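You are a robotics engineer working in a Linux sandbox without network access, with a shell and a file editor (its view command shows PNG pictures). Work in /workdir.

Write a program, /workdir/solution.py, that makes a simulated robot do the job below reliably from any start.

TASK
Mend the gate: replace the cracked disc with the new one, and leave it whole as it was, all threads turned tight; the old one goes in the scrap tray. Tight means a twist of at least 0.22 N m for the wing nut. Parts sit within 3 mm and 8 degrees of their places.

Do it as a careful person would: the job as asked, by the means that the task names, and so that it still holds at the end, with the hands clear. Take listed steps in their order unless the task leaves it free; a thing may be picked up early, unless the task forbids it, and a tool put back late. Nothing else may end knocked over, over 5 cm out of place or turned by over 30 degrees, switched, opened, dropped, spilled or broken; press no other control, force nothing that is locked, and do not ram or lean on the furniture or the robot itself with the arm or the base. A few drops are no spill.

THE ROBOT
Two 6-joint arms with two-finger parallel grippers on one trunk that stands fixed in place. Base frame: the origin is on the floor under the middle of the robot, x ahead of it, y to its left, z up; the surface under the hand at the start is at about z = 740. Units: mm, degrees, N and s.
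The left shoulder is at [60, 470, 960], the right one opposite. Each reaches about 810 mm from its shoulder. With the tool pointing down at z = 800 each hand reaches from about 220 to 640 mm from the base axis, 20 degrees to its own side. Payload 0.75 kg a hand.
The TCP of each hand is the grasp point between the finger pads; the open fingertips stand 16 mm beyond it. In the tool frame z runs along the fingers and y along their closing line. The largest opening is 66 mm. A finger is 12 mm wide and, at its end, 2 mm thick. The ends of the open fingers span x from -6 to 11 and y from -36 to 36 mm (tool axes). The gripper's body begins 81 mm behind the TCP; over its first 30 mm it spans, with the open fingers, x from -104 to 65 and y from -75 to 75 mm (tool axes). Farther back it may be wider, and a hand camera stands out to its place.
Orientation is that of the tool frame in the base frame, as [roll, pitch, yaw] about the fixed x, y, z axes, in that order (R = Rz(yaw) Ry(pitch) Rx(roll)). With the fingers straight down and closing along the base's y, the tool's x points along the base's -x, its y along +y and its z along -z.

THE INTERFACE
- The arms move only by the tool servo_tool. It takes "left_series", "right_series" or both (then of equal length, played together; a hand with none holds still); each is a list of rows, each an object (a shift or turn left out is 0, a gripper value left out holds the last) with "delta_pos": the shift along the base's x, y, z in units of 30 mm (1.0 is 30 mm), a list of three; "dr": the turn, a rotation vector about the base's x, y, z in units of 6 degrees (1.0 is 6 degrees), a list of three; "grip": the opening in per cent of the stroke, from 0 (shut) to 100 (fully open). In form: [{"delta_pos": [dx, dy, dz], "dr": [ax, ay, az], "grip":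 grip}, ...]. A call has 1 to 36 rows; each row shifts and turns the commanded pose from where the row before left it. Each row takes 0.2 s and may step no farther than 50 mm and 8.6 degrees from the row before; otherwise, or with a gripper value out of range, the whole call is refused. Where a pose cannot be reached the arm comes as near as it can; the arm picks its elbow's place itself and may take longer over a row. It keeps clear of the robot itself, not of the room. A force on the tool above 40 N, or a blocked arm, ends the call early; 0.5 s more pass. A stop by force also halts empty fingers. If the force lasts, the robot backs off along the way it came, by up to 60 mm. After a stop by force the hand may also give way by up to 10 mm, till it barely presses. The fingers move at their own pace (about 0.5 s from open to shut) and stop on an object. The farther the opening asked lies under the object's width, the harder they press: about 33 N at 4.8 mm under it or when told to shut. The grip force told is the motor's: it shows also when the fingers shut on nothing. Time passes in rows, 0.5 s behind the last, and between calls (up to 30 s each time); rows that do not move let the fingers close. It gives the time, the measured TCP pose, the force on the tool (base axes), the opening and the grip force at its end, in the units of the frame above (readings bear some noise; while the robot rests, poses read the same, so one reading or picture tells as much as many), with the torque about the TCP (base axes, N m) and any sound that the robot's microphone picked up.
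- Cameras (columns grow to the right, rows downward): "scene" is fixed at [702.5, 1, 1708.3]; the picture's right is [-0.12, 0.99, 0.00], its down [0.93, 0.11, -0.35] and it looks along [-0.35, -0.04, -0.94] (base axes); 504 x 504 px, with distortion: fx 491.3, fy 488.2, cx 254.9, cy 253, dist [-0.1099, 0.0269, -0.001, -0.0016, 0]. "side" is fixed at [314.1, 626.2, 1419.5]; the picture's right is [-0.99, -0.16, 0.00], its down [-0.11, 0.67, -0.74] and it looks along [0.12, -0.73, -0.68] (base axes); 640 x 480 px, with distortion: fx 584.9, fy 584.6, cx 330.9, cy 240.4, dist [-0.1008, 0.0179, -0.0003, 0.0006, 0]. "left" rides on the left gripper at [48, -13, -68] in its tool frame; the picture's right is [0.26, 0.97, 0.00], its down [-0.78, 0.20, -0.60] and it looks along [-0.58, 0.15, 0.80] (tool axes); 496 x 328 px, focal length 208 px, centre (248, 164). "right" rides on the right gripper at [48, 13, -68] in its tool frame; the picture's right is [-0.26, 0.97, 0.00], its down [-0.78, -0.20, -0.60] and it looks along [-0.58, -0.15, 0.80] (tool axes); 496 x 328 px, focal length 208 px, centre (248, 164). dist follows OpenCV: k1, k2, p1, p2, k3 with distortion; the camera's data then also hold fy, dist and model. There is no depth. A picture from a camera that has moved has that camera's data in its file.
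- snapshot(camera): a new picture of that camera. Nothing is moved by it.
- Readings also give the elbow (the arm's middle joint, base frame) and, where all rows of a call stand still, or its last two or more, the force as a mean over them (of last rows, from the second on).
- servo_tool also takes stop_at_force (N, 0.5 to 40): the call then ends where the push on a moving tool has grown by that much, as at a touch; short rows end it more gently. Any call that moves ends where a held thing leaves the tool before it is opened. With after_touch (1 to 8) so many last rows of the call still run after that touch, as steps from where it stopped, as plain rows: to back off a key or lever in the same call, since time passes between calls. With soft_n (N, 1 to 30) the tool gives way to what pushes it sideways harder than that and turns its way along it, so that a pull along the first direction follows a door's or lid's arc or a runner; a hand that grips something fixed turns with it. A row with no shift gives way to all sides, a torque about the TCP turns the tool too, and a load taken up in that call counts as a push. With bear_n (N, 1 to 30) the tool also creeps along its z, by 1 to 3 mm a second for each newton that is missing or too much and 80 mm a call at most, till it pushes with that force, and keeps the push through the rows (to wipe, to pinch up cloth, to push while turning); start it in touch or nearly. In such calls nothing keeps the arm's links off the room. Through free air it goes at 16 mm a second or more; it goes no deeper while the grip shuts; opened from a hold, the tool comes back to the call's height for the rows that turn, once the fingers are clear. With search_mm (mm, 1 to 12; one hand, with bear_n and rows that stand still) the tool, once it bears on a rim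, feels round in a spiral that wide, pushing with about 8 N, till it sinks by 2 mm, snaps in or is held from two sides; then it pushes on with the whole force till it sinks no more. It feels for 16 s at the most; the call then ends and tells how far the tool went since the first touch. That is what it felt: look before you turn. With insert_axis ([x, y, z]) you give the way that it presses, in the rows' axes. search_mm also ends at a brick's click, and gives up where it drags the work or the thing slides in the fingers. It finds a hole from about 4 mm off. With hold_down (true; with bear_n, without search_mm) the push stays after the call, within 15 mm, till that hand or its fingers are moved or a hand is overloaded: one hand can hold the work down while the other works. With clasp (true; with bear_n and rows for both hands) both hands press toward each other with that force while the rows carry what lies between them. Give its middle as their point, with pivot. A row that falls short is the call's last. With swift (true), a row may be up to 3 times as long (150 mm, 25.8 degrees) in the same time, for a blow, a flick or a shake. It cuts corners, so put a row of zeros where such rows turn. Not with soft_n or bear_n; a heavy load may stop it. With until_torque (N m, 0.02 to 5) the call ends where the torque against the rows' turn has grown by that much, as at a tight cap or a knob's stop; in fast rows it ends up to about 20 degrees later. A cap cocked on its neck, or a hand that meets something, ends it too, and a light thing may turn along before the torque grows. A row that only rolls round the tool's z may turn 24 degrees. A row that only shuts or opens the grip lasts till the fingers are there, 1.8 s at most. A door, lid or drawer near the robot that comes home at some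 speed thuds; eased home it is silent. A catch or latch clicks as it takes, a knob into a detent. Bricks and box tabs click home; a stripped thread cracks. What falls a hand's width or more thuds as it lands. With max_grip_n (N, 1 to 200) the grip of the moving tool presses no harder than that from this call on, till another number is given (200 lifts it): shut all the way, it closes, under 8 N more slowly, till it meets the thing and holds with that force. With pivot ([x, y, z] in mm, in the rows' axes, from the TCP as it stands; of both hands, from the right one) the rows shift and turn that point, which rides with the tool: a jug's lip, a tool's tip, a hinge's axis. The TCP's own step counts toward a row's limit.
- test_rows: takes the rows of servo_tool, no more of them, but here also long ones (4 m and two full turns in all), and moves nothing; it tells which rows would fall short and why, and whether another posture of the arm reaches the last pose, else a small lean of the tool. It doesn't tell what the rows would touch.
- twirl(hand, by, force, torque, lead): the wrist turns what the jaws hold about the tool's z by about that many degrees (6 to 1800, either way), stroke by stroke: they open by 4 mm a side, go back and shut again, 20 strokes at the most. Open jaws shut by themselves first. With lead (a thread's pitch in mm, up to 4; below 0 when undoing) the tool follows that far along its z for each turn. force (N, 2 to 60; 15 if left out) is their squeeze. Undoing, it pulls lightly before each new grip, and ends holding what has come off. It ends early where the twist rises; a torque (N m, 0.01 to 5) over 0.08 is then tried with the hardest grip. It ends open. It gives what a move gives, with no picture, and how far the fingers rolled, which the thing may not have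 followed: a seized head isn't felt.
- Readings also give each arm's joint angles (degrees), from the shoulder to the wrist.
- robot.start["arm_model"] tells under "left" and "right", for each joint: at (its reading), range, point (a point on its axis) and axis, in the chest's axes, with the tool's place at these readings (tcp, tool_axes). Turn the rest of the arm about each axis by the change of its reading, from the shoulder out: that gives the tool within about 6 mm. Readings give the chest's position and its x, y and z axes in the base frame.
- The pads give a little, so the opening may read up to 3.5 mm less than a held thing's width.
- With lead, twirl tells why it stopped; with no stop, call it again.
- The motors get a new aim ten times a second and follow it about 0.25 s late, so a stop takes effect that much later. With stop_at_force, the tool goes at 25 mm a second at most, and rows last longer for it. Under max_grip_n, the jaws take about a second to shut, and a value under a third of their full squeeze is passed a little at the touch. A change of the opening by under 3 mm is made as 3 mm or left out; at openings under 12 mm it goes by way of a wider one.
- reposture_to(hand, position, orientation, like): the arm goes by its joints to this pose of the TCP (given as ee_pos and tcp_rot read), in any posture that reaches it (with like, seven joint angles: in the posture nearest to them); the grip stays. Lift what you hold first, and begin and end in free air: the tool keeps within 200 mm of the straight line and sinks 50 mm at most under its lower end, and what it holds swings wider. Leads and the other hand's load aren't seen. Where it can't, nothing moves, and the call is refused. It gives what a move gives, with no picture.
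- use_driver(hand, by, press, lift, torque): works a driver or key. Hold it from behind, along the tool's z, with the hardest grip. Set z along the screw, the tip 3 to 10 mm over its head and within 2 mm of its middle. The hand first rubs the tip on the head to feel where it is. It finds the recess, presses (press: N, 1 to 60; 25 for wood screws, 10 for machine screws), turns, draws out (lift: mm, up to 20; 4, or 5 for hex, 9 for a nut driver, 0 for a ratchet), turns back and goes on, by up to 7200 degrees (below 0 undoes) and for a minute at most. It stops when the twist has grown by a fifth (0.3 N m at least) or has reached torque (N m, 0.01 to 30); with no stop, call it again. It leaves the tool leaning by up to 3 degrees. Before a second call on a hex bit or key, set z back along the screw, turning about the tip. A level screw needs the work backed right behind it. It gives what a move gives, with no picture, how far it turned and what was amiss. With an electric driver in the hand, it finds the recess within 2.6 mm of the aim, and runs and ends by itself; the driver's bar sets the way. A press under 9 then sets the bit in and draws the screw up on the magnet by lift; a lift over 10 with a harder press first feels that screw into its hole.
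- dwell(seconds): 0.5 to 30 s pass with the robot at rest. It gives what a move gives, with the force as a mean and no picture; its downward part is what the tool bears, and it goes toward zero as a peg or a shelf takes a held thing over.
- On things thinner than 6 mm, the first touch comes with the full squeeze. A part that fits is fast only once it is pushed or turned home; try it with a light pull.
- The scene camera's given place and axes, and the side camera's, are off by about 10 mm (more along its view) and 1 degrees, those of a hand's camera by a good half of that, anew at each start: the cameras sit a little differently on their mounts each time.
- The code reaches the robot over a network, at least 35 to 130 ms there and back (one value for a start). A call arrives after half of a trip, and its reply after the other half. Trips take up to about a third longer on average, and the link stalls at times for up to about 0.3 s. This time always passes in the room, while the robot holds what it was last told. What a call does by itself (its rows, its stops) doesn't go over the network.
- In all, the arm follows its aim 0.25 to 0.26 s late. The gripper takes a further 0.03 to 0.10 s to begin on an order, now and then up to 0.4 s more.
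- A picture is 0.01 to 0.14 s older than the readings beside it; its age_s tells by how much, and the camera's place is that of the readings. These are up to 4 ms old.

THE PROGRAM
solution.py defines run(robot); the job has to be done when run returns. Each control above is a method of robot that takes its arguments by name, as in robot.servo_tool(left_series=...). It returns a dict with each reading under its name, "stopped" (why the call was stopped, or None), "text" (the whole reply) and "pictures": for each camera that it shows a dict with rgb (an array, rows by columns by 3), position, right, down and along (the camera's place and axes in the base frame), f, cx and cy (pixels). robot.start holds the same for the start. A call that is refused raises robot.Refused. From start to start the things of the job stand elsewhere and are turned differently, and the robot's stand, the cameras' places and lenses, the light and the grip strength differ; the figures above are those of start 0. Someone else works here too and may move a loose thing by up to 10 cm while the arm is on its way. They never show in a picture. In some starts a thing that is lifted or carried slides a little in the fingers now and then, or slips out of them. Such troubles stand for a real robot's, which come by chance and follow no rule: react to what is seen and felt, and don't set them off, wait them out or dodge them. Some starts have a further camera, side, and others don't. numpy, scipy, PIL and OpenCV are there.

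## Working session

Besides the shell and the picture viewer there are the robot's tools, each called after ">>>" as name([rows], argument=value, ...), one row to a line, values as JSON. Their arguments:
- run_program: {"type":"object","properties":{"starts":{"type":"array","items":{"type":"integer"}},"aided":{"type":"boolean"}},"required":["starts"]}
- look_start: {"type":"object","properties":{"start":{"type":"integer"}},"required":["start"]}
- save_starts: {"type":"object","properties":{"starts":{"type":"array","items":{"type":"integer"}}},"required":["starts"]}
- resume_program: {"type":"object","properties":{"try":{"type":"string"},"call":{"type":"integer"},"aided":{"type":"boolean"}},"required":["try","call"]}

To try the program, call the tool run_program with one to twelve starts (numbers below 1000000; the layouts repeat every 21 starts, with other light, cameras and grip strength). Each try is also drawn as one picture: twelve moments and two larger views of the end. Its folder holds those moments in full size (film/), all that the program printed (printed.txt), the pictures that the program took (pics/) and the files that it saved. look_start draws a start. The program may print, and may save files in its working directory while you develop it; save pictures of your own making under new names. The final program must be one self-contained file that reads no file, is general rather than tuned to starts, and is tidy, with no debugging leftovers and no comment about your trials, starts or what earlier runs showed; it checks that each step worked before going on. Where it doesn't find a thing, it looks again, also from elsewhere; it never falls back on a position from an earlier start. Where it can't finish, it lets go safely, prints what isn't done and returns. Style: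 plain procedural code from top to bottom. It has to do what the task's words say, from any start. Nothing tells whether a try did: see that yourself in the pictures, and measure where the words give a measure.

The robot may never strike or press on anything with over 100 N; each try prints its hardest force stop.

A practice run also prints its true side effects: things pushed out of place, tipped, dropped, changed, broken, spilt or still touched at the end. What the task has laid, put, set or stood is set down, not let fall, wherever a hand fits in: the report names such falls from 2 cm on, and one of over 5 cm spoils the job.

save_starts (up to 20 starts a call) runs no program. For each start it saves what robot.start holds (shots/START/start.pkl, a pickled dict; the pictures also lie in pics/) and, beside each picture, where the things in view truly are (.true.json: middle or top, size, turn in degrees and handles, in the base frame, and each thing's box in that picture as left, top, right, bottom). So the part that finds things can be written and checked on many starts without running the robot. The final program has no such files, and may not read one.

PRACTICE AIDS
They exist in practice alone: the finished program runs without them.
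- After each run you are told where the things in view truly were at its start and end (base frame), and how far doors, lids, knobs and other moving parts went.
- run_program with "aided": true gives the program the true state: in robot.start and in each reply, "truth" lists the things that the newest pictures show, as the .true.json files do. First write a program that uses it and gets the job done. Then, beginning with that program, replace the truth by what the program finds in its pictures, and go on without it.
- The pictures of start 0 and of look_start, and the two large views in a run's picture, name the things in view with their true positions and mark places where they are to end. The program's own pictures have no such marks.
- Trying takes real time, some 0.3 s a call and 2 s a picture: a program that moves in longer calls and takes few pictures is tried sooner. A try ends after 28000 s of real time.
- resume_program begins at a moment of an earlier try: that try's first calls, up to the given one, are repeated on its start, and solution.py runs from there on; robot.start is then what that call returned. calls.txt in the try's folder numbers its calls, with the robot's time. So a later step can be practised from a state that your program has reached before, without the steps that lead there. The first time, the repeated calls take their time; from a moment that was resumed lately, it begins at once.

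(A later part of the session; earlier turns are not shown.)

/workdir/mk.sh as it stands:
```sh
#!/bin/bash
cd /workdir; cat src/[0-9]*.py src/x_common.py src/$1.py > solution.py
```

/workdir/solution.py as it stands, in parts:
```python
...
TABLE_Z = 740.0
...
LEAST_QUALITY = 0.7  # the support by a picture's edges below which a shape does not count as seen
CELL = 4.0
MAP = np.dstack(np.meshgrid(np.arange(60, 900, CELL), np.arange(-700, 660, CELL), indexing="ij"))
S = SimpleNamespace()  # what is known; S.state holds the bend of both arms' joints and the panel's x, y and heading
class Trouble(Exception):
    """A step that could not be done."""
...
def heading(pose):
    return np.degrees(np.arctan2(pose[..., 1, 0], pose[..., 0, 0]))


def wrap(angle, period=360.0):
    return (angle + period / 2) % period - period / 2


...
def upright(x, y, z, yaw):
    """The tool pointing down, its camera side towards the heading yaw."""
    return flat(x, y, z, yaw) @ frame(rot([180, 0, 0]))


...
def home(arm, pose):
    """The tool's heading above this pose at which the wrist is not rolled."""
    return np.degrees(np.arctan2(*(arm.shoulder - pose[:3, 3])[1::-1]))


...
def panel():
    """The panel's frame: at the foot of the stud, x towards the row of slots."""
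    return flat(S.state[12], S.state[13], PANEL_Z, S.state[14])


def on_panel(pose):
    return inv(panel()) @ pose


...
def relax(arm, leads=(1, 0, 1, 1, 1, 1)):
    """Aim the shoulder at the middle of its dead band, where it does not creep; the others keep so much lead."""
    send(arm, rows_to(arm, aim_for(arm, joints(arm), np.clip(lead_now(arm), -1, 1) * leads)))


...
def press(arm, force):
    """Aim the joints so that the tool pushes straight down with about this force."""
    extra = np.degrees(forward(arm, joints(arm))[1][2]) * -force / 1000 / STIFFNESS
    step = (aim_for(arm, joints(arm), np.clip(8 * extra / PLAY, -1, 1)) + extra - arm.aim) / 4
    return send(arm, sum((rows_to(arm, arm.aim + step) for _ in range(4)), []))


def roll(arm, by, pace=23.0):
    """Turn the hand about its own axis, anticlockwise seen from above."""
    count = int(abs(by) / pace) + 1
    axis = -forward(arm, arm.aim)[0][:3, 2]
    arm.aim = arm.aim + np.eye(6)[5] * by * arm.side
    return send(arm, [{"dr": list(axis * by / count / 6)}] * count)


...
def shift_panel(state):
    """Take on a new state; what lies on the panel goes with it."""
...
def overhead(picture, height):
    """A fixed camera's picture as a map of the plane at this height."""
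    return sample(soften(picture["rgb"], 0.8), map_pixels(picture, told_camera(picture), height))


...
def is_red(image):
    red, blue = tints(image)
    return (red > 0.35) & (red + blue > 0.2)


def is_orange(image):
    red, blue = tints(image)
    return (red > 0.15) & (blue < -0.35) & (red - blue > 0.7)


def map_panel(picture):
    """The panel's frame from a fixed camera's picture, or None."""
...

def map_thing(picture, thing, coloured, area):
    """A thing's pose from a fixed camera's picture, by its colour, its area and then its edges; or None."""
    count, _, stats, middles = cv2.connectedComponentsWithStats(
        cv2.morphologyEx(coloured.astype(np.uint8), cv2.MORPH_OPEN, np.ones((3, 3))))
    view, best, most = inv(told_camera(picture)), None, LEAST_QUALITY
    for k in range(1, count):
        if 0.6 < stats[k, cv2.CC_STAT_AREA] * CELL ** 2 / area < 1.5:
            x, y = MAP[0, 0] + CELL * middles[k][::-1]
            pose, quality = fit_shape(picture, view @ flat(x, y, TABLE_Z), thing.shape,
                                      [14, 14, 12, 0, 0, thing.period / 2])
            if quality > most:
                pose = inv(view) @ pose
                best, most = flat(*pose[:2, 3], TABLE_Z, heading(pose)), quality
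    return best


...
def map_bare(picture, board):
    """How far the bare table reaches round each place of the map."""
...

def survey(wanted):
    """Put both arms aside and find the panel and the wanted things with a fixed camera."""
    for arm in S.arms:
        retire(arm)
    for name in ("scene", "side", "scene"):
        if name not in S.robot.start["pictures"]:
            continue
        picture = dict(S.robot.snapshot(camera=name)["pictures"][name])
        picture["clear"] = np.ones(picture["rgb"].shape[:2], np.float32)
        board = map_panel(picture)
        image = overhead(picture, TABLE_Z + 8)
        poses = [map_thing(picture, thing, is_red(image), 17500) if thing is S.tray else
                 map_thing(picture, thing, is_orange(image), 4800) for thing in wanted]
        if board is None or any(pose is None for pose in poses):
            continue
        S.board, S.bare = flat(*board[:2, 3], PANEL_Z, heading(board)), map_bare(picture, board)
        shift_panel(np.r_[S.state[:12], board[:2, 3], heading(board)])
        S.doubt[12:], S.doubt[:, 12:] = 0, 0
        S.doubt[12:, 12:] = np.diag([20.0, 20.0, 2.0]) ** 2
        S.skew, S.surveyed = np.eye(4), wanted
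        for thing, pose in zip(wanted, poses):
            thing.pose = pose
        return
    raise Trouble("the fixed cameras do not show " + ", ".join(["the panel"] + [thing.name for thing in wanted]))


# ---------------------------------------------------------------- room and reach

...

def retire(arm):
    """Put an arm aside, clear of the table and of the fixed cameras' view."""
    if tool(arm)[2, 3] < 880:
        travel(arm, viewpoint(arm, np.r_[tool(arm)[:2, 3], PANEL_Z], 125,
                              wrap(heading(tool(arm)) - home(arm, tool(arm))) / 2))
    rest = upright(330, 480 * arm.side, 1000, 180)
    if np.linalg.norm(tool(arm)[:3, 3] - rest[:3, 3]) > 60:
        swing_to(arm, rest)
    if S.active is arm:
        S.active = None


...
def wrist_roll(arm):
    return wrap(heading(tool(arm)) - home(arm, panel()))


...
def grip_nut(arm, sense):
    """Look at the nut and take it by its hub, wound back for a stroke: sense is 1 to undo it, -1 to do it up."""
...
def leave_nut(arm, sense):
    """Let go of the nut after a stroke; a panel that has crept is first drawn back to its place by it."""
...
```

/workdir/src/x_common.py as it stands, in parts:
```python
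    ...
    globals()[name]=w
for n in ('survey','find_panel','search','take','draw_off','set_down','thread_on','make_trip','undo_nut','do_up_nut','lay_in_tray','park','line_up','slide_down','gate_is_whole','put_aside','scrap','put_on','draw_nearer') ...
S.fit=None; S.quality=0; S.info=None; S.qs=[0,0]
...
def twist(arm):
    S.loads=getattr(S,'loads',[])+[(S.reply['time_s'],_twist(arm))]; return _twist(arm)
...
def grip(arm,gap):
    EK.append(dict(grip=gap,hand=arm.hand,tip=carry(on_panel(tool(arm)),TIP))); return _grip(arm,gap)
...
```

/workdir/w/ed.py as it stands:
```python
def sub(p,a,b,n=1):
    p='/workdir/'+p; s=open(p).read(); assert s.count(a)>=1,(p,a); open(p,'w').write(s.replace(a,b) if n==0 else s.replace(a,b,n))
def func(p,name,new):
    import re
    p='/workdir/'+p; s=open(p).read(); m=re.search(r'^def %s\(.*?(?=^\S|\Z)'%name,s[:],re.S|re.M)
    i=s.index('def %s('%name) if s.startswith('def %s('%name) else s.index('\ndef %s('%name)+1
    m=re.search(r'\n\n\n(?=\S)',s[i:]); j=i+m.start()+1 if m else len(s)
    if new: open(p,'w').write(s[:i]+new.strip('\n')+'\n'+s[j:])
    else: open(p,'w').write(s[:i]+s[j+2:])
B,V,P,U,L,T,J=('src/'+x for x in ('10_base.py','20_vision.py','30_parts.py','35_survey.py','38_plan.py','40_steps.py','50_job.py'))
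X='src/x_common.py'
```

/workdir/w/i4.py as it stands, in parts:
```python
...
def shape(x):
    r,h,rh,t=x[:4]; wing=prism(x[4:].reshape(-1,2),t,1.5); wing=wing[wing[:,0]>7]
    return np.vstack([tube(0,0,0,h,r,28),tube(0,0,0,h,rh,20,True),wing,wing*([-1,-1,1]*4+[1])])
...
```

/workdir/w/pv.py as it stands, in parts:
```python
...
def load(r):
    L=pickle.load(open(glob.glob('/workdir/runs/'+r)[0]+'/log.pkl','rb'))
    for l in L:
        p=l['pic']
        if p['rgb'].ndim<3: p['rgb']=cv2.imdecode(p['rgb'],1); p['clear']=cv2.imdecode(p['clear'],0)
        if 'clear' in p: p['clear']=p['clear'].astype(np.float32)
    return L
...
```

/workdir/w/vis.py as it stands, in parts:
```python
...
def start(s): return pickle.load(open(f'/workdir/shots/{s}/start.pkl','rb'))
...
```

```bash
cd /workdir && for s in 52 53 56 57 61; do echo ---- $s; f=runs/040_start$s/trace.txt; n=$(grep -n "draw_off False" $f | head -1 | cut -d: -f1); sed -n "$((n-1)),$((n+150))p" $f | grep -B0 -A0 "press\|^==\| roll.*gap 1[0-9]\|spot wing" | head -34 | sed 's/tilt \[[^]]*\] //; s/  */ /g; s/\[[^]]*\] yaw/yaw/' | cut -c1-90 | tr '\n' '|' ; echo; done
```

```text
---- 52
==! draw_off False|== undo_nut left|--|== find_panel left|--|== survey|--| spot wing nut q0.89 [0.5 0.3 25.6 -9.1 0.0] T 1 -1 27 y80 t2|--| spot wing nut q0.94 [0.3 0.2 24.2 -25.8 0.0] T 1 -1 27 y79 t2|--| spot wing nut q0.73 [0.2 0.2 24.3 2.8 0.0] T 1 0 27 y79 t2|--| 297 #232 press l yaw -165 gap 12.1 Fz 9.6 Tz 0.05 | 298 #233 roll l yaw 172 gap 12.1 Fz 10.9 Tz 0.07 | 301 #234 roll l yaw 41 gap 12.1 Fz 5.9 Tz 0.0 |--| spot wing nut q0.92 [0.5 -0.3 23.3 55.9 0.0] T -0 -1 25 y-121 t0|--| 322 #248 press l yaw -112 gap 12.8 Fz 15.1 Tz -0.03 | 323 #249 roll l yaw -135 gap 12.8 Fz 13.2 Tz 0.07 | 324 #250 roll l yaw -89 gap 13.1 Fz 13.8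 Tz -0.55 | 326 #252 roll l yaw -0 gap 12.6 Fz 1.0 Tz -0.17 |--|== make_trip wing nut|--| spot wing nut q1.06 [4.0 -0.1 24.8 -30.5 0.0] T 0 1 25 y-135 t0|== take left wing nut |--| spot wing nut q1.39 [4.0 0.5 24.8 -30.2 0.0] T 0 1 25 y-135 t0|--| spot wing nut q1.38 [3.8 0.7 24.6 -30.4 0.0] T 0 1 25 y-135 t0|--|== draw_off left|
---- 53
==! draw_off False|== undo_nut right|--|== find_panel right|--|== survey|--| spot wing nut q0.57 FAIL [0.0 0.0 25.0 155.7 0.0] T -0 1 25 y-159 t0| spot wing nut q0.85 [0.9 -1.4 20.8 -159.1 0.0] T -0 1 25 y-159 t0|--| 282 #226 press r yaw -147 gap 12.4 Fz 9.5 Tz 0.01 | 283 #227 roll r yaw -170 gap 12.4 Fz 12.1 Tz 0.06 | 284 #228 roll r yaw -80 gap 11.8 Fz 13.9 Tz -0.04 |--| spot wing nut q1.24 [-0.2 -0.9 23.3 -102.4 0.0] T 0 1 25 y-103 t0|--| 302 #246 press r yaw 90 gap 12.1 Fz 10.0 Tz 0.0 | 304 #247 roll r yaw 67 gap 12.1 Fz 10.5 Tz 0.09 | 305 #248 roll r yaw 115 gap 12.1 Fz 8.8 Tz -0.04 | 308 #250 roll r yaw -16 gap 12.1 Fz -0.3 Tz -0.03 |--|== make_trip wing nut|--| spot wing nut q0.70 [0.8 -0.6 22.8 -39.1 0.0] T 0 0 25 y140 t0|== take right wing nut |--| spot wing nut q0.95 [1.4 -1.4 21.3 -40.6 0.0] T 0 0 25 y140 t0|--| spot wing nut q1.08 [0.9 -0.8 22.8 -39.8 0.0] T 0 0 25 y140 t0|--| spot wing nut q1.07 [0.8 -0.4 23.7 -39.6 0.0] T 0 0 25 y140 t0|--|== draw_off right|--|
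---- 56
==! draw_off False|== undo_nut left|--|== find_panel left|--|== survey|--| spot wing nut q0.81 [0.2 -0.5 25.6 -65.3 0.0] T -0 -1 25 y98 t0|--| 261 #207 press l yaw -53 gap 12.2 Fz 14.8 Tz -0.06 | 262 #208 roll l yaw -77 gap 12.1 Fz 10.0 Tz -0.02 | 264 #209 roll l yaw 81 gap 12.1 Fz 9.6 Tz -0.11 |--| spot wing nut q1.14 [0.3 1.2 23.6 54.8 0.0] T -0 -1 25 y-124 t0|--| 274 #218 press l yaw -113 gap 12.5 Fz 13.3 Tz -0.03 | 275 #219 roll l yaw -136 gap 12.5 Fz 6.7 Tz 0.05 | 276 #220 roll l yaw -89 gap 12.2 Fz 10.5 Tz -0.48 | 279 #222 roll l yaw 145 gap 12.0 Fz -0.9 Tz -0.11 |--|== make_trip wing nut|--| spot wing nut q1.11 [0.7 0.3 24.4 -58.5 0.0] T -0 0 25 y-139 t0|== take left wing nut |--| spot wing nut q1.33 [1.3 0.4 25.1 -58.1 0.0] T -0 0 25 y-139 t0|--| spot wing nut q1.22 [0.9 0.4 24.9 -58.0 0.0] T -0 0 25 y-139 t0|--|== draw_off left|--|==! draw_off False|== undo_nut left|--|
---- 57
==! draw_off False|== undo_nut left|--|== find_panel left|--|== survey|--| spot wing nut q0.86 [0.2 0.2 24.2 -17.2 0.0] T -0 -0 25 y86 t0|--| spot wing nut q0.64 FAIL [0.0 0.0 24.7 -17.2 0.0] T -0 -0 25 y86 t0| spot wing nut q1.16 [0.4 0.3 24.1 -93.7 0.0] T -0 -0 25 y86 t0|--| 274 #228 press l yaw -82 gap 12.5 Fz 7.9 Tz 0.03 | 275 #229 roll l yaw -105 gap 12.5 Fz 9.2 Tz 0.12 | 277 #230 roll l yaw 56 gap 11.9 Fz 11.2 Tz -0.03 |--| spot wing nut q1.51 [0.5 0.0 24.8 34.2 0.0] T 1 -1 25 y-145 t0|--| 288 #240 press l yaw -134 gap 12.5 Fz 11.5 Tz -0.01 | 289 #241 roll l yaw -158 gap 12.5 Fz 13.3 Tz 0.08 | 290 #242 roll l yaw -108 gap 11.9 Fz 11.9 Tz -0.04 | 292 #244 roll l yaw -1 gap 11.9 Fz 1.8 Tz -0.04 |--|== make_trip wing nut|--| spot wing nut q1.14 [-0.6 -0.4 24.6 157.9 0.0] T -0 -0 25 y-22 t0|== take left wing nut |--| spot wing nut q1.24 [-0.4 -0.2 24.6 158.0 0.0] T -0 -0 25 y-22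 t0|--| spot wing nut q1.00 [-0.5 0.1 24.7 157.6 0.0] T -0 -0 25 y-22 t0|--|== draw_off left|--|
---- 61
==! draw_off False|== undo_nut left|--|== find_panel left|--|== survey|--| spot wing nut q0.79 [0.3 0.1 25.8 -1.6 0.0] T -0 -1 25 y65 t0|--| 271 #222 press l yaw -170 gap 12.2 Fz 12.1 Tz -0.04 | 272 #223 roll l yaw 167 gap 12.2 Fz 7.1 Tz 0.03 | 274 #224 roll l yaw 22 gap 12.2 Fz 9.4 Tz -0.05 |--| spot wing nut q1.10 [-0.2 -0.4 25.2 36.9 0.0] T -0 -1 25 y-139 t0|--| 284 #233 press l yaw -131 gap 12.5 Fz 12.3 Tz -0.04 | 285 #234 roll l yaw -155 gap 12.5 Fz 9.7 Tz -0.02 | 286 #235 roll l yaw -107 gap 12.2 Fz 10.6 Tz -0.36 | 289 #237 roll l yaw -1 gap 12.2 Fz -0.4 Tz -0.09 |--|== make_trip wing nut|--| spot wing nut q1.14 [0.3 -1.1 23.8 -24.3 0.0] T -0 1 25 y-152 t0|== take left wing nut |--| spot wing nut q1.24 [-0.6 -1.0 26.0 -25.0 0.0] T -0 1 25 y-152 t0|--| spot wing nut q1.04 [0.6 -1.2 24.3 -24.8 0.0] T -0 1 25 y-152 t0|--|== draw_off left|--|==! draw_off False|== undo_nut left|--|
```

```bash
cd /workdir && f=runs/034_start45/trace.txt; n=$(grep -n "== make_trip" $f | head -1 | cut -d: -f1); sed -n "$((n-34)),$((n+50))p" $f | grep -v "settle\|lift " | sed 's/tilt \[[^]]*\] //; s/  */ /g' | cut -c1-120
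```

```text
 162 #133 grip l [0.4 0.4 27.9] yaw 107 gap 12.4 Fz -0.3 Tz 0.01 
 163 #134 press l [0.6 0.5 27.6] yaw 107 gap 12.4 Fz 11.9 Tz 0.07 
 165 #135 roll l [-0.3 0.2 27.8] yaw -63 gap 12.0 Fz 10.0 Tz -0.06 
 167 #137 grip l [-0.0 0.4 27.9] yaw -63 gap 46.0 Fz -0.3 Tz -0.02 
 170 #139 roll l [1.4 1.1 38.0] yaw 119 gap 46.0 Fz -0.1 Tz 0.02 
 watch 16 + (88, 88) [435.6 -33.4 -78.0] TW 440 -32 740 y-79 t0
 spot wing nut q1.39 [0.1 -0.1 23.9 -85.2 0.0] T -1 -0 24 y96 t0
 172 #141 roll l [2.6 2.2 37.9] yaw 107 gap 46.0 Fz -0.8 Tz -0.01 
 174 #143 grip l [-0.8 -0.3 26.9] yaw 107 gap 12.4 Fz 0.4 Tz 0.01 
 176 #144 press l [-0.5 -0.3 26.9] yaw 107 gap 12.4 Fz 9.1 Tz 0.03 
 178 #145 roll l [-2.2 -0.1 26.5] yaw -63 gap 12.0 Fz 11.3 Tz -0.03 
 180 #147 grip l [-0.9 0.1 28.6] yaw -63 gap 46.0 Fz -1.4 Tz -0.07 
 183 #149 roll l [0.1 0.6 36.3] yaw 118 gap 46.0 Fz -1.3 Tz -0.04 
 watch 17 + (85, 85) [435.0 -32.4 -78.2] TW 439 -31 740 y-79 t0
 spot wing nut q1.42 [0.2 -0.0 24.4 -83.6 0.0] T -1 -0 25 y-83 t0
 184 #151 roll l [1.4 0.6 36.6] yaw 108 gap 46.0 Fz -1.0 Tz 0.0 
 188 #154 grip l [0.5 -0.4 28.6] yaw 109 gap 12.4 Fz 0.4 Tz -0.03 
 189 #155 press l [0.6 -0.4 28.4] yaw 109 gap 12.4 Fz 10.4 Tz 0.05 
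 192 #156 roll l [-1.0 -0.2 28.4] yaw -62 gap 12.0 Fz 7.0 Tz -0.04 
 194 #158 grip l [-0.3 0.3 29.1] yaw -62 gap 46.0 Fz -0.6 Tz 0.02 
 197 #160 roll l [0.9 0.5 37.1] yaw 119 gap 46.0 Fz -2.4 Tz -0.06 
 watch 18 + (85, 85) [434.6 -31.9 -77.9] TW 439 -30 740 y-78 t0
 spot wing nut q1.38 [0.4 -0.0 24.5 -83.8 0.0] T 0 -0 25 y96 t0
 198 #162 roll l [2.9 1.6 38.4] yaw 108 gap 46.0 Fz 0.0 Tz 0.05 
 200 #164 grip l [0.1 0.2 27.0] yaw 108 gap 12.4 Fz 2.2 Tz -0.01 
 202 #165 press l [0.2 0.1 26.8] yaw 108 gap 12.4 Fz 13.7 Tz 0.0 
 204 #166 roll l [-0.5 -0.5 26.3] yaw -1 gap 12.0 Fz 8.5 Tz -0.01 
 206 #168 grip l [2.8 1.0 31.5] yaw -1 gap 45.8 Fz 1.2 Tz 0.0 
== make_trip wing nut
 plan left way 180 lean 0 cost 6.9 [-0.0 0.0 25.5 -20.7 0.0] -> [-90.1 21.8 -17.0 9.3 0.0] False
 216 #171 travel l [0.3 -3.6 76.6] yaw 159 gap 29.8 Fz 0.2 Tz 0.01 
 watch 19 + (158, 161) [434.1 -32.3 -78.3] TW 439 -30 740 y-78 t0
 spot wing nut q1.19 [-0.3 -0.0 25.6 -23.3 0.0] T 0 1 25 y-24 t0
== take left wing nut 
 watch 20 + (145, 147) [434.3 -32.4 -78.3] TW 439 -30 740 y-78 t0
 spot wing nut q1.04 [0.1 -0.1 24.7 -23.3 0.0] T 0 1 25 y-24 t0
 watch 21 + (140, 143) [434.5 -32.4 -78.2] TW 439 -30 740 y-78 t0
 spot wing nut q1.20 [0.2 -0.1 24.3 -23.5 0.0] T 0 1 25 y-24 t0
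 225 #181 grip l [2.2 -1.1 27.7] yaw 156 gap 12.8 Fz 0.4 Tz 0.0 
== draw_off left
 watch 22 + (81, 84) [434.4 -32.6 -78.3] TW 439 -30 740 y-78 t0 q1.13/1.14 at [0.0 -0.2 24.1 -23.5 0.1] T 0 1 25 y-24 t0
 watch 23 + (82, 84) [434.8 -35.6 -78.7] TW 439 -28 739 y-78 t2 q1.03/1.04 at [-0.1 -0.4 24.3 -23.8 0.5] T 1 1 31 y-24 t
 230 #186 grip l [1.2 -1.4 19.5] yaw 156 gap 29.8 Fz 2.9 Tz -0.02 
==! draw_off False
== undo_nut left
 236 #190 travel l [-0.4 -0.0 55.8] yaw 119 gap 45.8 Fz -3.2 Tz 0.0 
 watch 24 + (88, 114) [425.7 -34.4 -79.2] TW 438 -27 740 y-78 t0
 spot wing nut q0.64 FAIL [-0.0 0.0 25.0 -23.7 0.0] T 0 -0 25 y-23 t0
 spot wing nut q0.97 [-1.0 2.5 20.9 -23.9 0.0] T 0 -0 25 y-23 t0
 watch 25 + (95, 95) [430.0 -33.1 -78.5] TW 438 -27 740 y-78 t0
 240 #194 roll l [-0.5 -4.4 45.7] yaw 167 gap 45.8 Fz -1.0 Tz 0.0 
 245 #198 grip l [-0.2 -0.7 26.5] yaw 168 gap 12.6 Fz 0.6 Tz -0.08 
 246 #199 press l [-0.1 -1.2 25.9] yaw 168 gap 12.6 Fz 11.2 Tz 0.03 
 248 #200 roll l [-2.7 -2.7 25.0] yaw -64 gap 12.4 Fz 10.4 Tz -0.44 
 250 #202 grip l [-2.3 -2.4 26.4] yaw -64 gap 46.2 Fz -0.4 Tz 0.01 
 253 #204 roll l [-1.8 -3.2 32.2] yaw 119 gap 46.2 Fz -0.8 Tz -0.03 
 watch 26 NO (18, 148) [430.0 -33.1 -78.5] TW 485 97 740 y33 t0
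== find_panel left
 260 #208 travel l [27.1 -26.4 139.1] yaw -155 gap 46.2 Fz -0.6 Tz -0.02 
 watch 27 NO (19, 149) [430.0 -33.1 -78.5] TW 485 97 740 y33 t0
 263 #211 travel l [14.8 -0.9 143.8] yaw 155 gap 46.2 Fz -0.5 Tz -0.01 
 watch 28 NO (61, 182) [430.0 -33.1 -78.5] TW 485 97 740 y33 t0
 269 #214 travel l [39.5 -50.3 143.6] yaw -105 gap 46.2 Fz -3.3 Tz -0.02 
 watch 29 NO (45, 272) [430.0 -33.1 -78.5] TW 485 97 740 y33 t0
== survey
 272 #216 swing_to l [-440.4 6.2 226.3] yaw -102 gap 46.2 Fz 1.7 Tz 0.02 
 274 #218 swing_to l [71.6 37.9 149.0] yaw 105 gap 46.2 Fz -2.2 Tz -0.03 
 watch 30 + (139, 145) [479.0 92.5 32.2] TW 485 97 740 y33 t0
 278 #221 travel l [85.9 8.3 79.3] yaw 35 gap 30.4 Fz 0.8 Tz 0.0 
 watch 31 + (128, 128) [478.5 93.3 32.5] TW 485 97 740 y33 t0
 281 #224 travel l [-1.2 2.5 52.6] yaw 7 gap 46.2 Fz -1.0 Tz -0.02 
 watch 32 + (70, 72) [478.0 93.1 33.0] TW 485 97 740 y33 t0
 spot wing nut q1.00 [-0.4 -0.4 23.9 -59.6 0.0] T 0 0 25 y-22 t0
```

```bash
cd /workdir && cat runs/040_start58/trace.txt | head -20; ls runs/040_start58 runs/040_start58/pics; f=runs/040_start63/trace.txt; n=$(grep -n "== thread_on" $f | tail -1 | cut -d: -f1); grep -n "^==" $f | tail -24 | tr '\n' ' '
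```

```text
== survey
   2 #1 swing_to  l [332.2 479.2 226.8] tilt [-0.6 -0.0] yaw -180 gap 66.0 Fz 1.8 Tz -0.01 
   4 #2 swing_to  r [331.6 -479.1 226.5] tilt [-0.6 -0.1] yaw -180 gap 66.0 Fz 3.5 Tz 0.0 
runs/040_start58:
calls.txt
dr.pkl
ek.pkl
film
film.png
log.pkl
pics
printed.txt
solution.py
trace.txt

runs/040_start58/pics:
000_left.json
000_left.png
000_right.json
000_right.png
000_scene.json
000_scene.png
000_side.json
000_side.png
003_scene.json
003_scene.png
004_side.json
004_side.png
005_scene.json
005_scene.png
235:== find_panel right 240:== make_trip cracked disc 245:== take right cracked disc  253:== draw_off right 265:== lay_in_tray right 269:== set_down right 277:== put_on new disc 278:== make_trip new disc 282:== find_panel left 287:== make_trip new disc 292:== take left new disc  303:== thread_on left 304:== line_up left 332:== slide_down left 342:== put_on spacer 343:== make_trip spacer 348:== take left spacer  356:== thread_on left 357:== line_up left 371:== slide_down left 381:== put_on wing nut 382:== make_trip wing nut 387:== search left wing nut 400:== make_trip wing nut 
```

```bash
cd /workdir && cat runs/040_start58/printed.txt | head; python -c "
import cv2,numpy as np
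a=cv2.imread('runs/040_start58/pics/003_scene.png');b=cv2.imread('runs/040_start58/pics/004_side.png')
m=np.zeros((504,1144,3),np.uint8);m[:,:504]=a;m[:480,504:]=b;cv2.imwrite('w/m.png',m)"; f=runs/040_start63/trace.txt; sed -n "381,420p" $f | sed 's/tilt \[[^]]*\] //; s/  */ /g' | cut -c1-150; grep -n "spot wing\|TW.*wing" $f | sed -n '14,24p' | cut -c1-120
```

```text
Stopped: the fixed cameras do not show the panel, new disc, scrap tray
Not done: the cracked disc is not in the tray; the gate is not closed and tight; the new disc is not fitted
survey=1 []
== put_on wing nut
== make_trip wing nut
 plan left way 180 lean 0 cost 0.8 [-42.9 -63.3 -4.0 91.3 0.0] -> [0.0 0.0 25.0 38.0 0.0] True
 466 #398 travel l [-41.9 -62.2 47.1] yaw -89 gap 29.6 Fz -0.7 Tz -0.04 
 watch 79 + (79, 82) [421.9 -21.5 -93.3] TW 425 -19 740 y-93 t0
 spot wing nut q0.61 FAIL [-42.9 -63.3 -4.0 91.3 0.0] T 39 39 -5 y-52 t90
== search left wing nut
 471 #401 travel l [-56.9 -60.7 65.9] yaw 163 gap 29.6 Fz -0.5 Tz 0.04 
 watch 80 + (164, 168) [421.8 -21.2 -93.2] TW 425 -19 740 y-93 t0
 scan wing nut q0.68 None T 39 39 -5 y-52 t90
 485 #404 travel l [-63.3 -83.9 107.1] yaw -137 gap 29.6 Fz -0.7 Tz -0.01 
 watch 81 + (99, 99) [421.7 -21.3 -93.2] TW 425 -19 740 y-93 t0
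 scan wing nut q0.55 None T 39 39 -5 y-52 t90
 504 #407 travel l [-47.5 -37.8 107.2] yaw 103 gap 29.6 Fz -2.0 Tz -0.02 
 watch 82 + (120, 120) [421.2 -20.5 -93.1] TW 425 -19 740 y-93 t0
 scan wing nut q0.75 None T 39 39 -5 y-52 t90
 525 #410 travel l [-15.6 -78.5 107.5] yaw -27 gap 29.6 Fz 0.4 Tz -0.03 
 watch 83 + (56, 56) [421.0 -20.3 -93.2] TW 425 -19 740 y-93 t0
 scan wing nut q0.95 [20.1 -93.3 -19.0 180.0 0.0] T 39 39 -5 y-52 t90
== make_trip wing nut
 plan None
Traceback (most recent call last):
 File "solution.py", line 1670, in mend
 try: _mend(todo)
 ~~~~~^^^^^^
 File "solution.py", line 1546, in mend
 put_on(S.nut)
 ~~~~~~^^^^^^^
 File "solution.py", line 1615, in w
 try: out=fn(*a,**k)
 ~~^^^^^^^^
 File "solution.py", line 1510, in put_on
 make_trip(part, seat_goals(part), part.grasps[:3], thread_on)
 ~~~~~~~~~^^^^^^^^^^^^^^^^^^^^^^^^^^^^^^^^^^^^^^^^^^^^^^^^^^^^
 File "solution.py", line 1615, in w
 try: out=fn(*a,**k)
 ~~^^^^^^^^
 File "solution.py", line 1330, in make_trip
 raise Trouble("no arm can take the " + part.name + " where it has to go")
<run_path>.Trouble: no arm can take the wing nut where it has to go
152:       spot wing nut q1.27  [-0.2 -0.4 24.4 -66.5 0.0] T -0 -0 25 y114 t0
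165:       spot wing nut q0.49 FAIL [0.0 0.0 25.4 -20.7 0.0] T 9 17 -2 y-6 t119
386:       spot wing nut q0.61 FAIL [-42.9 -63.3 -4.0 91.3 0.0] T 39 39 -5 y-52 t90
```

View /workdir/w/m.png

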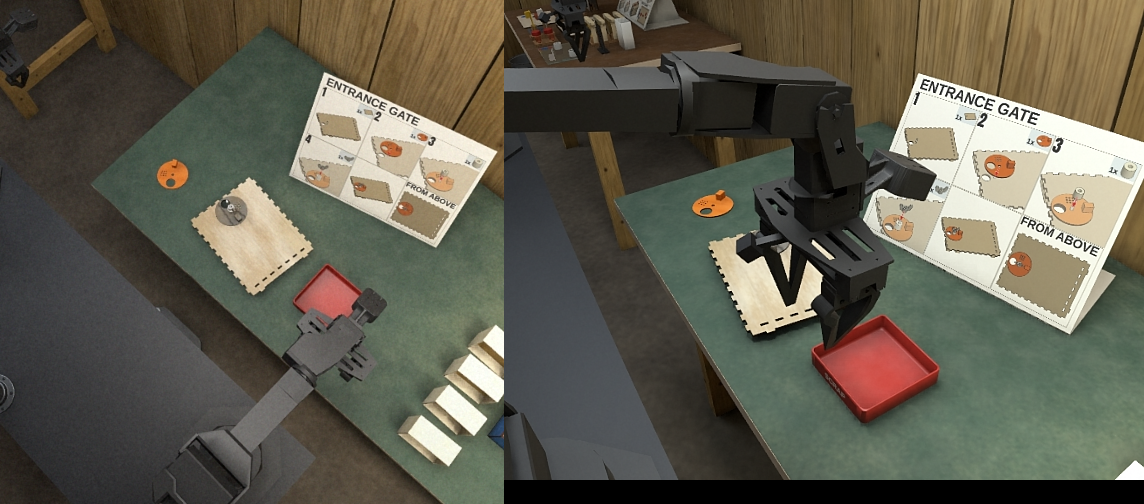

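```bash
cd /workdir && f=runs/040_start63/trace.txt; sed -n "150,200p" $f | sed 's/  */ /g' | cut -c1-165
```

```text
 183 #157 roll l [-0.6 0.2 37.0] tilt [0.5 -0.4] yaw 138 gap 46.0 Fz -1.4 Tz -0.03 
 watch 18 + (159, 162) [429.7 -29.3 -95.4] TW 433 -28 740 y-95 t0
 spot wing nut q1.27 [-0.2 -0.4 24.4 -66.5 0.0] T -0 -0 25 y114 t0
 184 #159 roll l [0.9 1.6 37.2] tilt [0.6 -0.5] yaw 125 gap 46.0 Fz -1.6 Tz 0.0 
 186 #160 settle l [-0.0 0.1 29.9] tilt [0.7 -0.6] yaw 126 gap 46.0 Fz 0.4 Tz -0.09 
 186 #161 grip l [0.3 0.3 28.7] tilt [0.8 -0.7] yaw 126 gap 12.4 Fz 4.9 Tz -0.03 
 188 #162 press l [0.3 0.1 28.6] tilt [0.9 -0.9] yaw 126 gap 12.4 Fz 12.0 Tz -0.01 
 189 #163 roll l [-0.4 -0.3 28.5] tilt [0.8 -0.7] yaw 102 gap 12.4 Fz 10.3 Tz 0.04 
 190 #164 roll l [-0.9 -0.9 28.3] tilt [0.7 -0.6] yaw 151 gap 12.0 Fz 7.5 Tz -0.04 
 193 #166 roll l [-0.2 2.7 32.3] tilt [1.2 -0.9] yaw -1 gap 12.0 Fz 3.0 Tz -0.01 
 195 #168 grip l [-0.2 2.5 32.4] tilt [1.1 -1.0] yaw -1 gap 46.0 Fz -0.4 Tz -0.02 
== make_trip wing nut
 plan left way 180 lean 0 cost 7.6 [0.0 0.0 25.4 -20.7 0.0] -> [-9.3 -78.5 0.0 9.3 0.0] False
 204 #171 travel l [3.5 2.0 81.5] tilt [0.5 -0.7] yaw 159 gap 30.0 Fz -0.7 Tz -0.01 
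 watch 19 + (188, 190) [429.2 -28.9 -95.6] TW 433 -28 740 y-95 t0
 spot wing nut q0.49 FAIL [0.0 0.0 25.4 -20.7 0.0] T 9 17 -2 y-6 t119
== search left wing nut
 206 #174 travel l [-15.7 3.5 97.8] tilt [0.0 0.3] yaw 168 gap 30.0 Fz -0.6 Tz 0.01 
 watch 20 + (190, 193) [429.3 -29.0 -95.5] TW 433 -28 740 y-95 t0
 scan wing nut q0.67 None T 9 17 -2 y-6 t119
 221 #177 travel l [-21.4 -21.4 135.8] tilt [-0.3 0.2] yaw -132 gap 30.0 Fz -0.1 Tz 0.01 
 watch 21 + (174, 179) [429.4 -29.0 -95.6] TW 433 -28 740 y-95 t0
 scan wing nut q0.82 [-42.9 -63.3 -4.0 -88.7 0.0] T 9 17 -2 y-6 t119
== put_aside spacer
== make_trip spacer
 plan left way 180 lean 0 cost 6.7 [-0.0 0.0 3.0 0.0 0.0] -> [3.3 -77.4 0.0 0.0 0.0] False
 237 #180 travel l [-1.0 0.4 48.1] tilt [0.1 0.3] yaw -180 gap 34.0 Fz -0.6 Tz 0.03 
 watch 22 + (170, 172) [429.3 -29.1 -95.7] TW 433 -28 740 y-95 t0
 spot spacer q1.57 [-0.8 -0.8 4.5 -0.0 0.0] T -0 -1 3 y-4 t0
== take left spacer 
 239 #182 settle l [-0.7 -0.8 27.1] tilt [0.8 -0.9] yaw -180 gap 34.0 Fz -0.3 Tz -0.02 
 watch 23 + (167, 167) [429.3 -29.2 -95.7] TW 433 -28 740 y-95 t0
 spot spacer q1.46 [-1.1 -0.8 4.8 -0.0 0.0] T -0 -1 3 y-4 t0
 246 #190 settle l [0.9 0.5 10.9] tilt [0.5 -0.5] yaw -180 gap 34.0 Fz -0.5 Tz -0.01 
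 watch 24 + (148, 150) [429.3 -29.1 -95.7] TW 433 -28 740 y-95 t0
 spot spacer q1.37 [-0.4 -0.8 3.5 -0.0 0.0] T -0 -1 3 y-6 t0
 250 #196 settle l [1.2 0.5 9.7] tilt [1.1 -1.1] yaw -180 gap 34.4 Fz 4.9 Tz -0.12 
 watch 25 + (149, 150) [429.3 -29.1 -95.7] TW 433 -27 740 y-95 t0
 spot spacer q1.28 [-0.3 -1.1 3.1 -0.0 0.0] T -0 -1 3 y-3 t0
 253 #201 settle l [1.2 0.1 9.5] tilt [1.3 -1.2] yaw 180 gap 34.6 Fz 6.3 Tz -0.11 
 watch 26 + (148, 149) [429.0 -28.9 -95.6] TW 432 -27 740 y-95 t0
 spot spacer q1.24 [-0.6 -1.2 3.6 0.0 0.0] T -0 -1 3 y0 t0
 259 #203 grip l [0.6 -0.5 9.8] tilt [0.9 -1.2] yaw -180 gap 25.6 Fz 4.7 Tz -0.03 
 260 #204 grip l [0.6 -1.7 9.5] tilt [0.8 -1.1] yaw -180 gap 34.4 Fz 3.0 Tz -0.05 
==! take False
== make_trip spacer
 plan left way 180 lean 0 cost 9.6 [-0.6 -1.2 3.6 0.0 0.0] -> [3.2 -77.0 0.0 -0.0 0.0] False
 265 #208 travel l [-0.2 -0.6 53.9] tilt [0.1 0.2] yaw -180 gap 34.4 Fz -2.7 Tz 0.03 
 watch 27 + (173, 175) [426.2 -28.0 -94.9] TW 429 -26 740 y-94 t0
 spot spacer q1.47 [-0.9 -0.8 4.3 -0.0 0.0] T -0 0 3 y7 t0
== take left spacer 
```

```bash
cd /workdir && grep -l "SLIP" runs/*/trace.txt; ls -d runs/*/ | wc -l; grep -h "scan " runs/*/trace.txt | grep -v None | cut -c1-110 | head -40; python - <<'E'
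import pickle,glob,numpy as np
for f in sorted(glob.glob('shots/*/start.pkl'),key=lambda s:int(s.split('/')[1])):
    s=pickle.load(open(f,'rb')); p=s['pictures']['scene']
    print(f.split('/')[1],np.round(p['position']).astype(int),'side' in s['pictures'] and np.round(s['pictures']['side']['position']).astype(int),end=' | ')
E
```

```text
141
       scan scrap tray q0.83 [339.7 52.9 -18.2 88.2 0.0] T 340 57 -17 y-1 t0
       scan scrap tray q0.86 [276.9 -163.3 -21.0 67.9 0.0] T 347 -95 -17 y-22 t0
       scan scrap tray q0.92 [351.4 -359.0 -13.3 67.8 0.0] T 347 -95 -17 y-22 t0
       scan scrap tray q0.98 [405.2 -366.4 -20.2 67.8 0.0] T 347 -95 -17 y-22 t0
       scan scrap tray q1.00 [363.7 -465.0 -21.0 67.7 0.0] T 347 -95 -17 y-22 t0
       scan new disc q1.11 [-110.4 73.7 -13.0 -21.9 0.0] T -108 76 -17 y-23 t0
       scan new disc q1.95 [-245.1 93.4 -17.4 156.6 0.0] T -246 94 -17 y156 t0
       scan new disc q1.74 [-54.9 169.9 -15.6 -170.0 0.0] T -53 171 -17 y-170 t0
       scan wing nut q0.84 [-48.1 -1.3 -15.8 90.2 0.0] T 19 4 -1 y-50 t129
       scan new disc q1.80 [-186.5 22.6 -15.6 2.0 0.0] T -188 24 -17 y1 t0
       scan new disc q2.05 [-109.5 -69.0 -15.8 31.7 0.0] T -110 -68 -17 y31 t0
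       scan new disc q1.88 [-83.6 202.6 -16.2 75.3 0.0] T -79 207 -17 y75 t0
       scan new disc q0.96 [-176.5 177.7 -15.9 -83.2 0.0] T -173 178 -17 y-168 t0
       scan new disc q1.80 [-25.9 255.0 -15.2 2.5 0.0] T -27 254 -17 y3 t0
       scan wing nut q1.21 [-0.3 0.1 24.8 62.2 0.0] T -0 0 25 y-118 t0
       scan new disc q1.90 [-207.0 -28.8 -17.5 160.8 0.0] T -209 -30 -17 y161 t0
       scan new disc q1.95 [-35.1 303.3 -16.1 10.1 0.0] T -34 303 -17 y10 t0
       scan new disc q1.52 [-38.4 300.8 -16.0 -1.0 0.0] T -36 301 -17 y10 t0
       scan new disc q1.80 [-39.6 299.0 -18.6 8.6 0.0] T -39 298 -17 y10 t0
       scan new disc q2.00 [-43.1 296.2 -16.4 10.4 0.0] T -41 295 -17 y10 t0
       scan new disc q1.80 [-45.3 293.1 -18.5 8.7 0.0] T -45 292 -17 y10 t0
       scan new disc q1.84 [-49.5 289.7 -16.1 8.9 0.0] T -47 290 -17 y10 t0
       scan wing nut q1.47 [-78.9 155.8 -15.7 9.4 0.0] T -77 158 -17 y9 t0
       scan wing nut q1.13 [-159.0 -68.2 -16.7 8.0 0.0] T -159 -71 -17 y8 t0
       scan new disc q1.74 [240.2 -25.7 -17.3 -8.8 0.0] T 240 -26 -17 y-9 t0
       scan new disc q1.78 [-160.4 173.3 -17.8 95.1 0.0] T -161 176 -17 y94 t0
       scan new disc q2.09 [-69.7 -251.4 -16.2 -68.8 0.0] T -71 -249 -17 y-69 t0
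       scan new disc q1.38 [-173.8 10.0 -15.0 -9.5 0.0] T -173 11 -17 y-11 t0
       scan new disc q1.84 [-66.9 244.8 -15.3 12.4 0.0] T -67 245 -17 y12 t0
       scan wing nut q0.82 [-42.9 -63.3 -4.0 -88.7 0.0] T 9 17 -2 y-6 t119
       scan wing nut q0.95 [20.1 -93.3 -19.0 180.0 0.0] T 39 39 -5 y-52 t90
0 [ 702    1 1708] [ 314  626 1420] | 1 [ 243   24 1687] [ 204 -772 1305] | 2 [  98 -228 1651] [ 727  234 1521] | 3 [ 271    8 1725] [ 321  606 1416] | 4 [ 256 -241 1667] [  86 -900 1596] | 5 [ -16 -271 2045] [ 686  680 1398] | 6 [  47 -255 2020] [ 148  626 1380] | 7 [ 670 -314 1661] [ 153 -653 1412] | 8 [  82  -81 1688] [ 295  524 1354] | 9 [ 329 -422 1668] [ 908  324 1402] | 10 [ 149   -5 1711] [ 605 -542 1596] | 11 [ 193 -222 1712] [-168  303 1839] | 12 [ 195  -15 1681] [-163  819 1504] | 13 [ 177 -189 1669] [ 610 -595 1440] | 14 [ 209 -199 1718] [  78 -724 1329] | 15 [ 116  -25 1672] [ 282  565 1420] | 16 [ 100 -158 2076] [ 281 -830 1396] | 17 [ 254  -53 1781] [ 273  687 1887] | 18 [  42  -42 2053] [ 375  715 1320] | 19 [ 293  100 1726] [ 733 -396 1558] | 20 [  52  -94 1694] [ 303  794 1654] | 21 [ 186  168 1700] [ 548 -508 1603] | 22 [ 251  -74 1691] [-132  347 1298] | 23 [ 534 -176 1688] [ 289  949 1266] | 24 [ 281  -32 1728] [  36 -643 1307] | 25 [ 100  -74 2008] [ 260 -654 1404] | 26 [ 169 -151 1756] [ 370  672 1482] | 27 [ 281 -126 1738] [ 135  505 1507] | 28 [ 271   85 1677] [ 841 -571 1439] | 29 [ 489 -200 2090] [ 134  678 1695] | 30 [ 264 -403 1660] [ -88  207 1388] | 31 [  91 -215 1690] [ 270  894 1542] | 32 [ -37 -171 2005] [ 384 -776 1448] | 33 [ 248  -60 1691] [ 364 -604 1399] | 34 [ 287  -61 1722] [ 365  711 1344] | 35 [ 107 -221 1694] [ 244  604 1402] | 36 [ 221  -68 1710] [ 348  484 1522] | 37 [ 212 -315 1724] [ 278 -857 1352] | 38 [  96  -68 1730] [ 349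  671 1408] | 39 [ 213  -41 1740] [ 408  650 1427] | 
```

```bash
cd /workdir && rm -rf src_bak4 && cp -r src src_bak4 && cat > w/e36.py <<'E'
from ed import *
func(T,'undo_nut','''def ease_out(arm):
    """Begin a stroke in small steps. A nut that has only just caught the end of its thread meets a stop
    on its way out, and comes free after a short turn inwards."""
    free = 0
    for _ in range(18):
        roll(arm, 13)
        free += 1
        if twist(arm) < -0.22:
            roll(arm, -44)
            free = 0
        if free == 5:
            return
    relax(arm, 0)
    grip(arm, 46)
    raise Trouble("the wing nut jams in its thread")


def undo_nut(arm):
    """Turn the nut anticlockwise out of its thread, bearing on it so that the panel stays put.

    The last half turn leaves its wings along the panel."""
    strokes = 2 + round(2 * max(S.nut.seat - on_panel(S.nut.pose)[2, 3], 0))
    for stroke in range(strokes):
        grip_nut(arm, 1)
        tight = stroke < 2 and strokes > 8
        press(arm, 9 if tight else 3)
        if tight:
            roll(arm, 60, 8)
        elif stroke >= strokes - 3:
            ease_out(arm)
        along = min(wrap(heading(panel()) - home(arm, panel()) - 110, 180) + 110, 155)
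        roll(arm, max((90 if stroke < strokes - 1 else along) - wrist_roll(arm), 0))
        leave_nut(arm, 1)
    S.nut.bound = False
''')
func(U,'survey','''def survey(wanted):
    """Find the panel and the wanted things with the fixed cameras, moving the arms if they hide one."""
    board, poses = None, [None] * len(wanted)
    views = [(aside, name) for aside in (ASIDE, 140, 310) for name in ("scene", "side")
             if name in S.robot.start["pictures"]]
    for aside, name in views:
        for arm in S.arms:
            retire(arm, aside)
        picture = dict(S.robot.snapshot(camera=name)["pictures"][name])
        picture["clear"] = np.ones(picture["rgb"].shape[:2], np.float32)
        if board is None:
            board = map_panel(picture)
            S.bare = None if board is None else map_bare(picture, board)
        poses = [map_thing(picture, thing) if pose is None else pose for thing, pose in zip(wanted, poses)]
        if board is not None and all(pose is not None for pose in poses):
            break
    else:
        raise Trouble("the fixed cameras do not show " + ", ".join(["the panel"] + [thing.name for thing in wanted]))
    for arm in S.arms:
        retire(arm)
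    shift_panel(np.r_[S.state[:12], board[:2, 3], heading(board)])
    S.doubt[12:], S.doubt[:, 12:] = 0, 0
    S.doubt[12:, 12:] = np.diag([20.0, 20.0, 2.0]) ** 2
    S.board, S.skew, S.surveyed = panel(), np.eye(4), wanted
    for thing, pose in zip(wanted, poses):
        thing.pose = pose
''')
sub(U,'''def map_thing(picture, thing, coloured, area):
    """A thing's pose from a fixed camera's picture, by its colour, its area and then its edges; or None."""
''','''def map_thing(picture, thing):
    """The tray's or the new disc's pose in a fixed camera's picture, by colour, area and then edges; or None."""
    image = overhead(picture, TABLE_Z + 8)
    coloured, area = (is_red(image), 17500) if thing is S.tray else (is_orange(image), 4800)
''')
sub(L,'def retire(arm):','def retire(arm, aside=ASIDE):')
sub(L,'upright(330, 480 * arm.side, 1000, 180)','upright(330, aside * arm.side, 1000, 180)')
sub(B,'CELL = 4.0\n','ASIDE = 480.0  # how far to its side an idle hand waits\nCELL = 4.0\n')
E
cd w && python e36.py && cd .. && sed -i "s/'undo_nut','do_up_nut'/'undo_nut','ease_out','do_up_nut'/" src/x_common.py && ./mk.sh x12 && python -m pyflakes solution.py 2>/dev/null | head; cat runs/040_start58/pics/003_scene.json | head -c 400
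```

```text
{"position": [157.2, -485.9, 2039.4], "right": [0.6893, -0.7245, 0.0], "down": [-0.6851, -0.6518, -0.3252], "along": [0.2356, 0.2242, -0.9456], "f": 549.3, "cx": 254.9, "cy": 253.0, "fy": 545.9, "dist": [-0.1099, 0.0269, -0.001, -0.0016, 0], "model": "radial", "age_s": 0.026}
```

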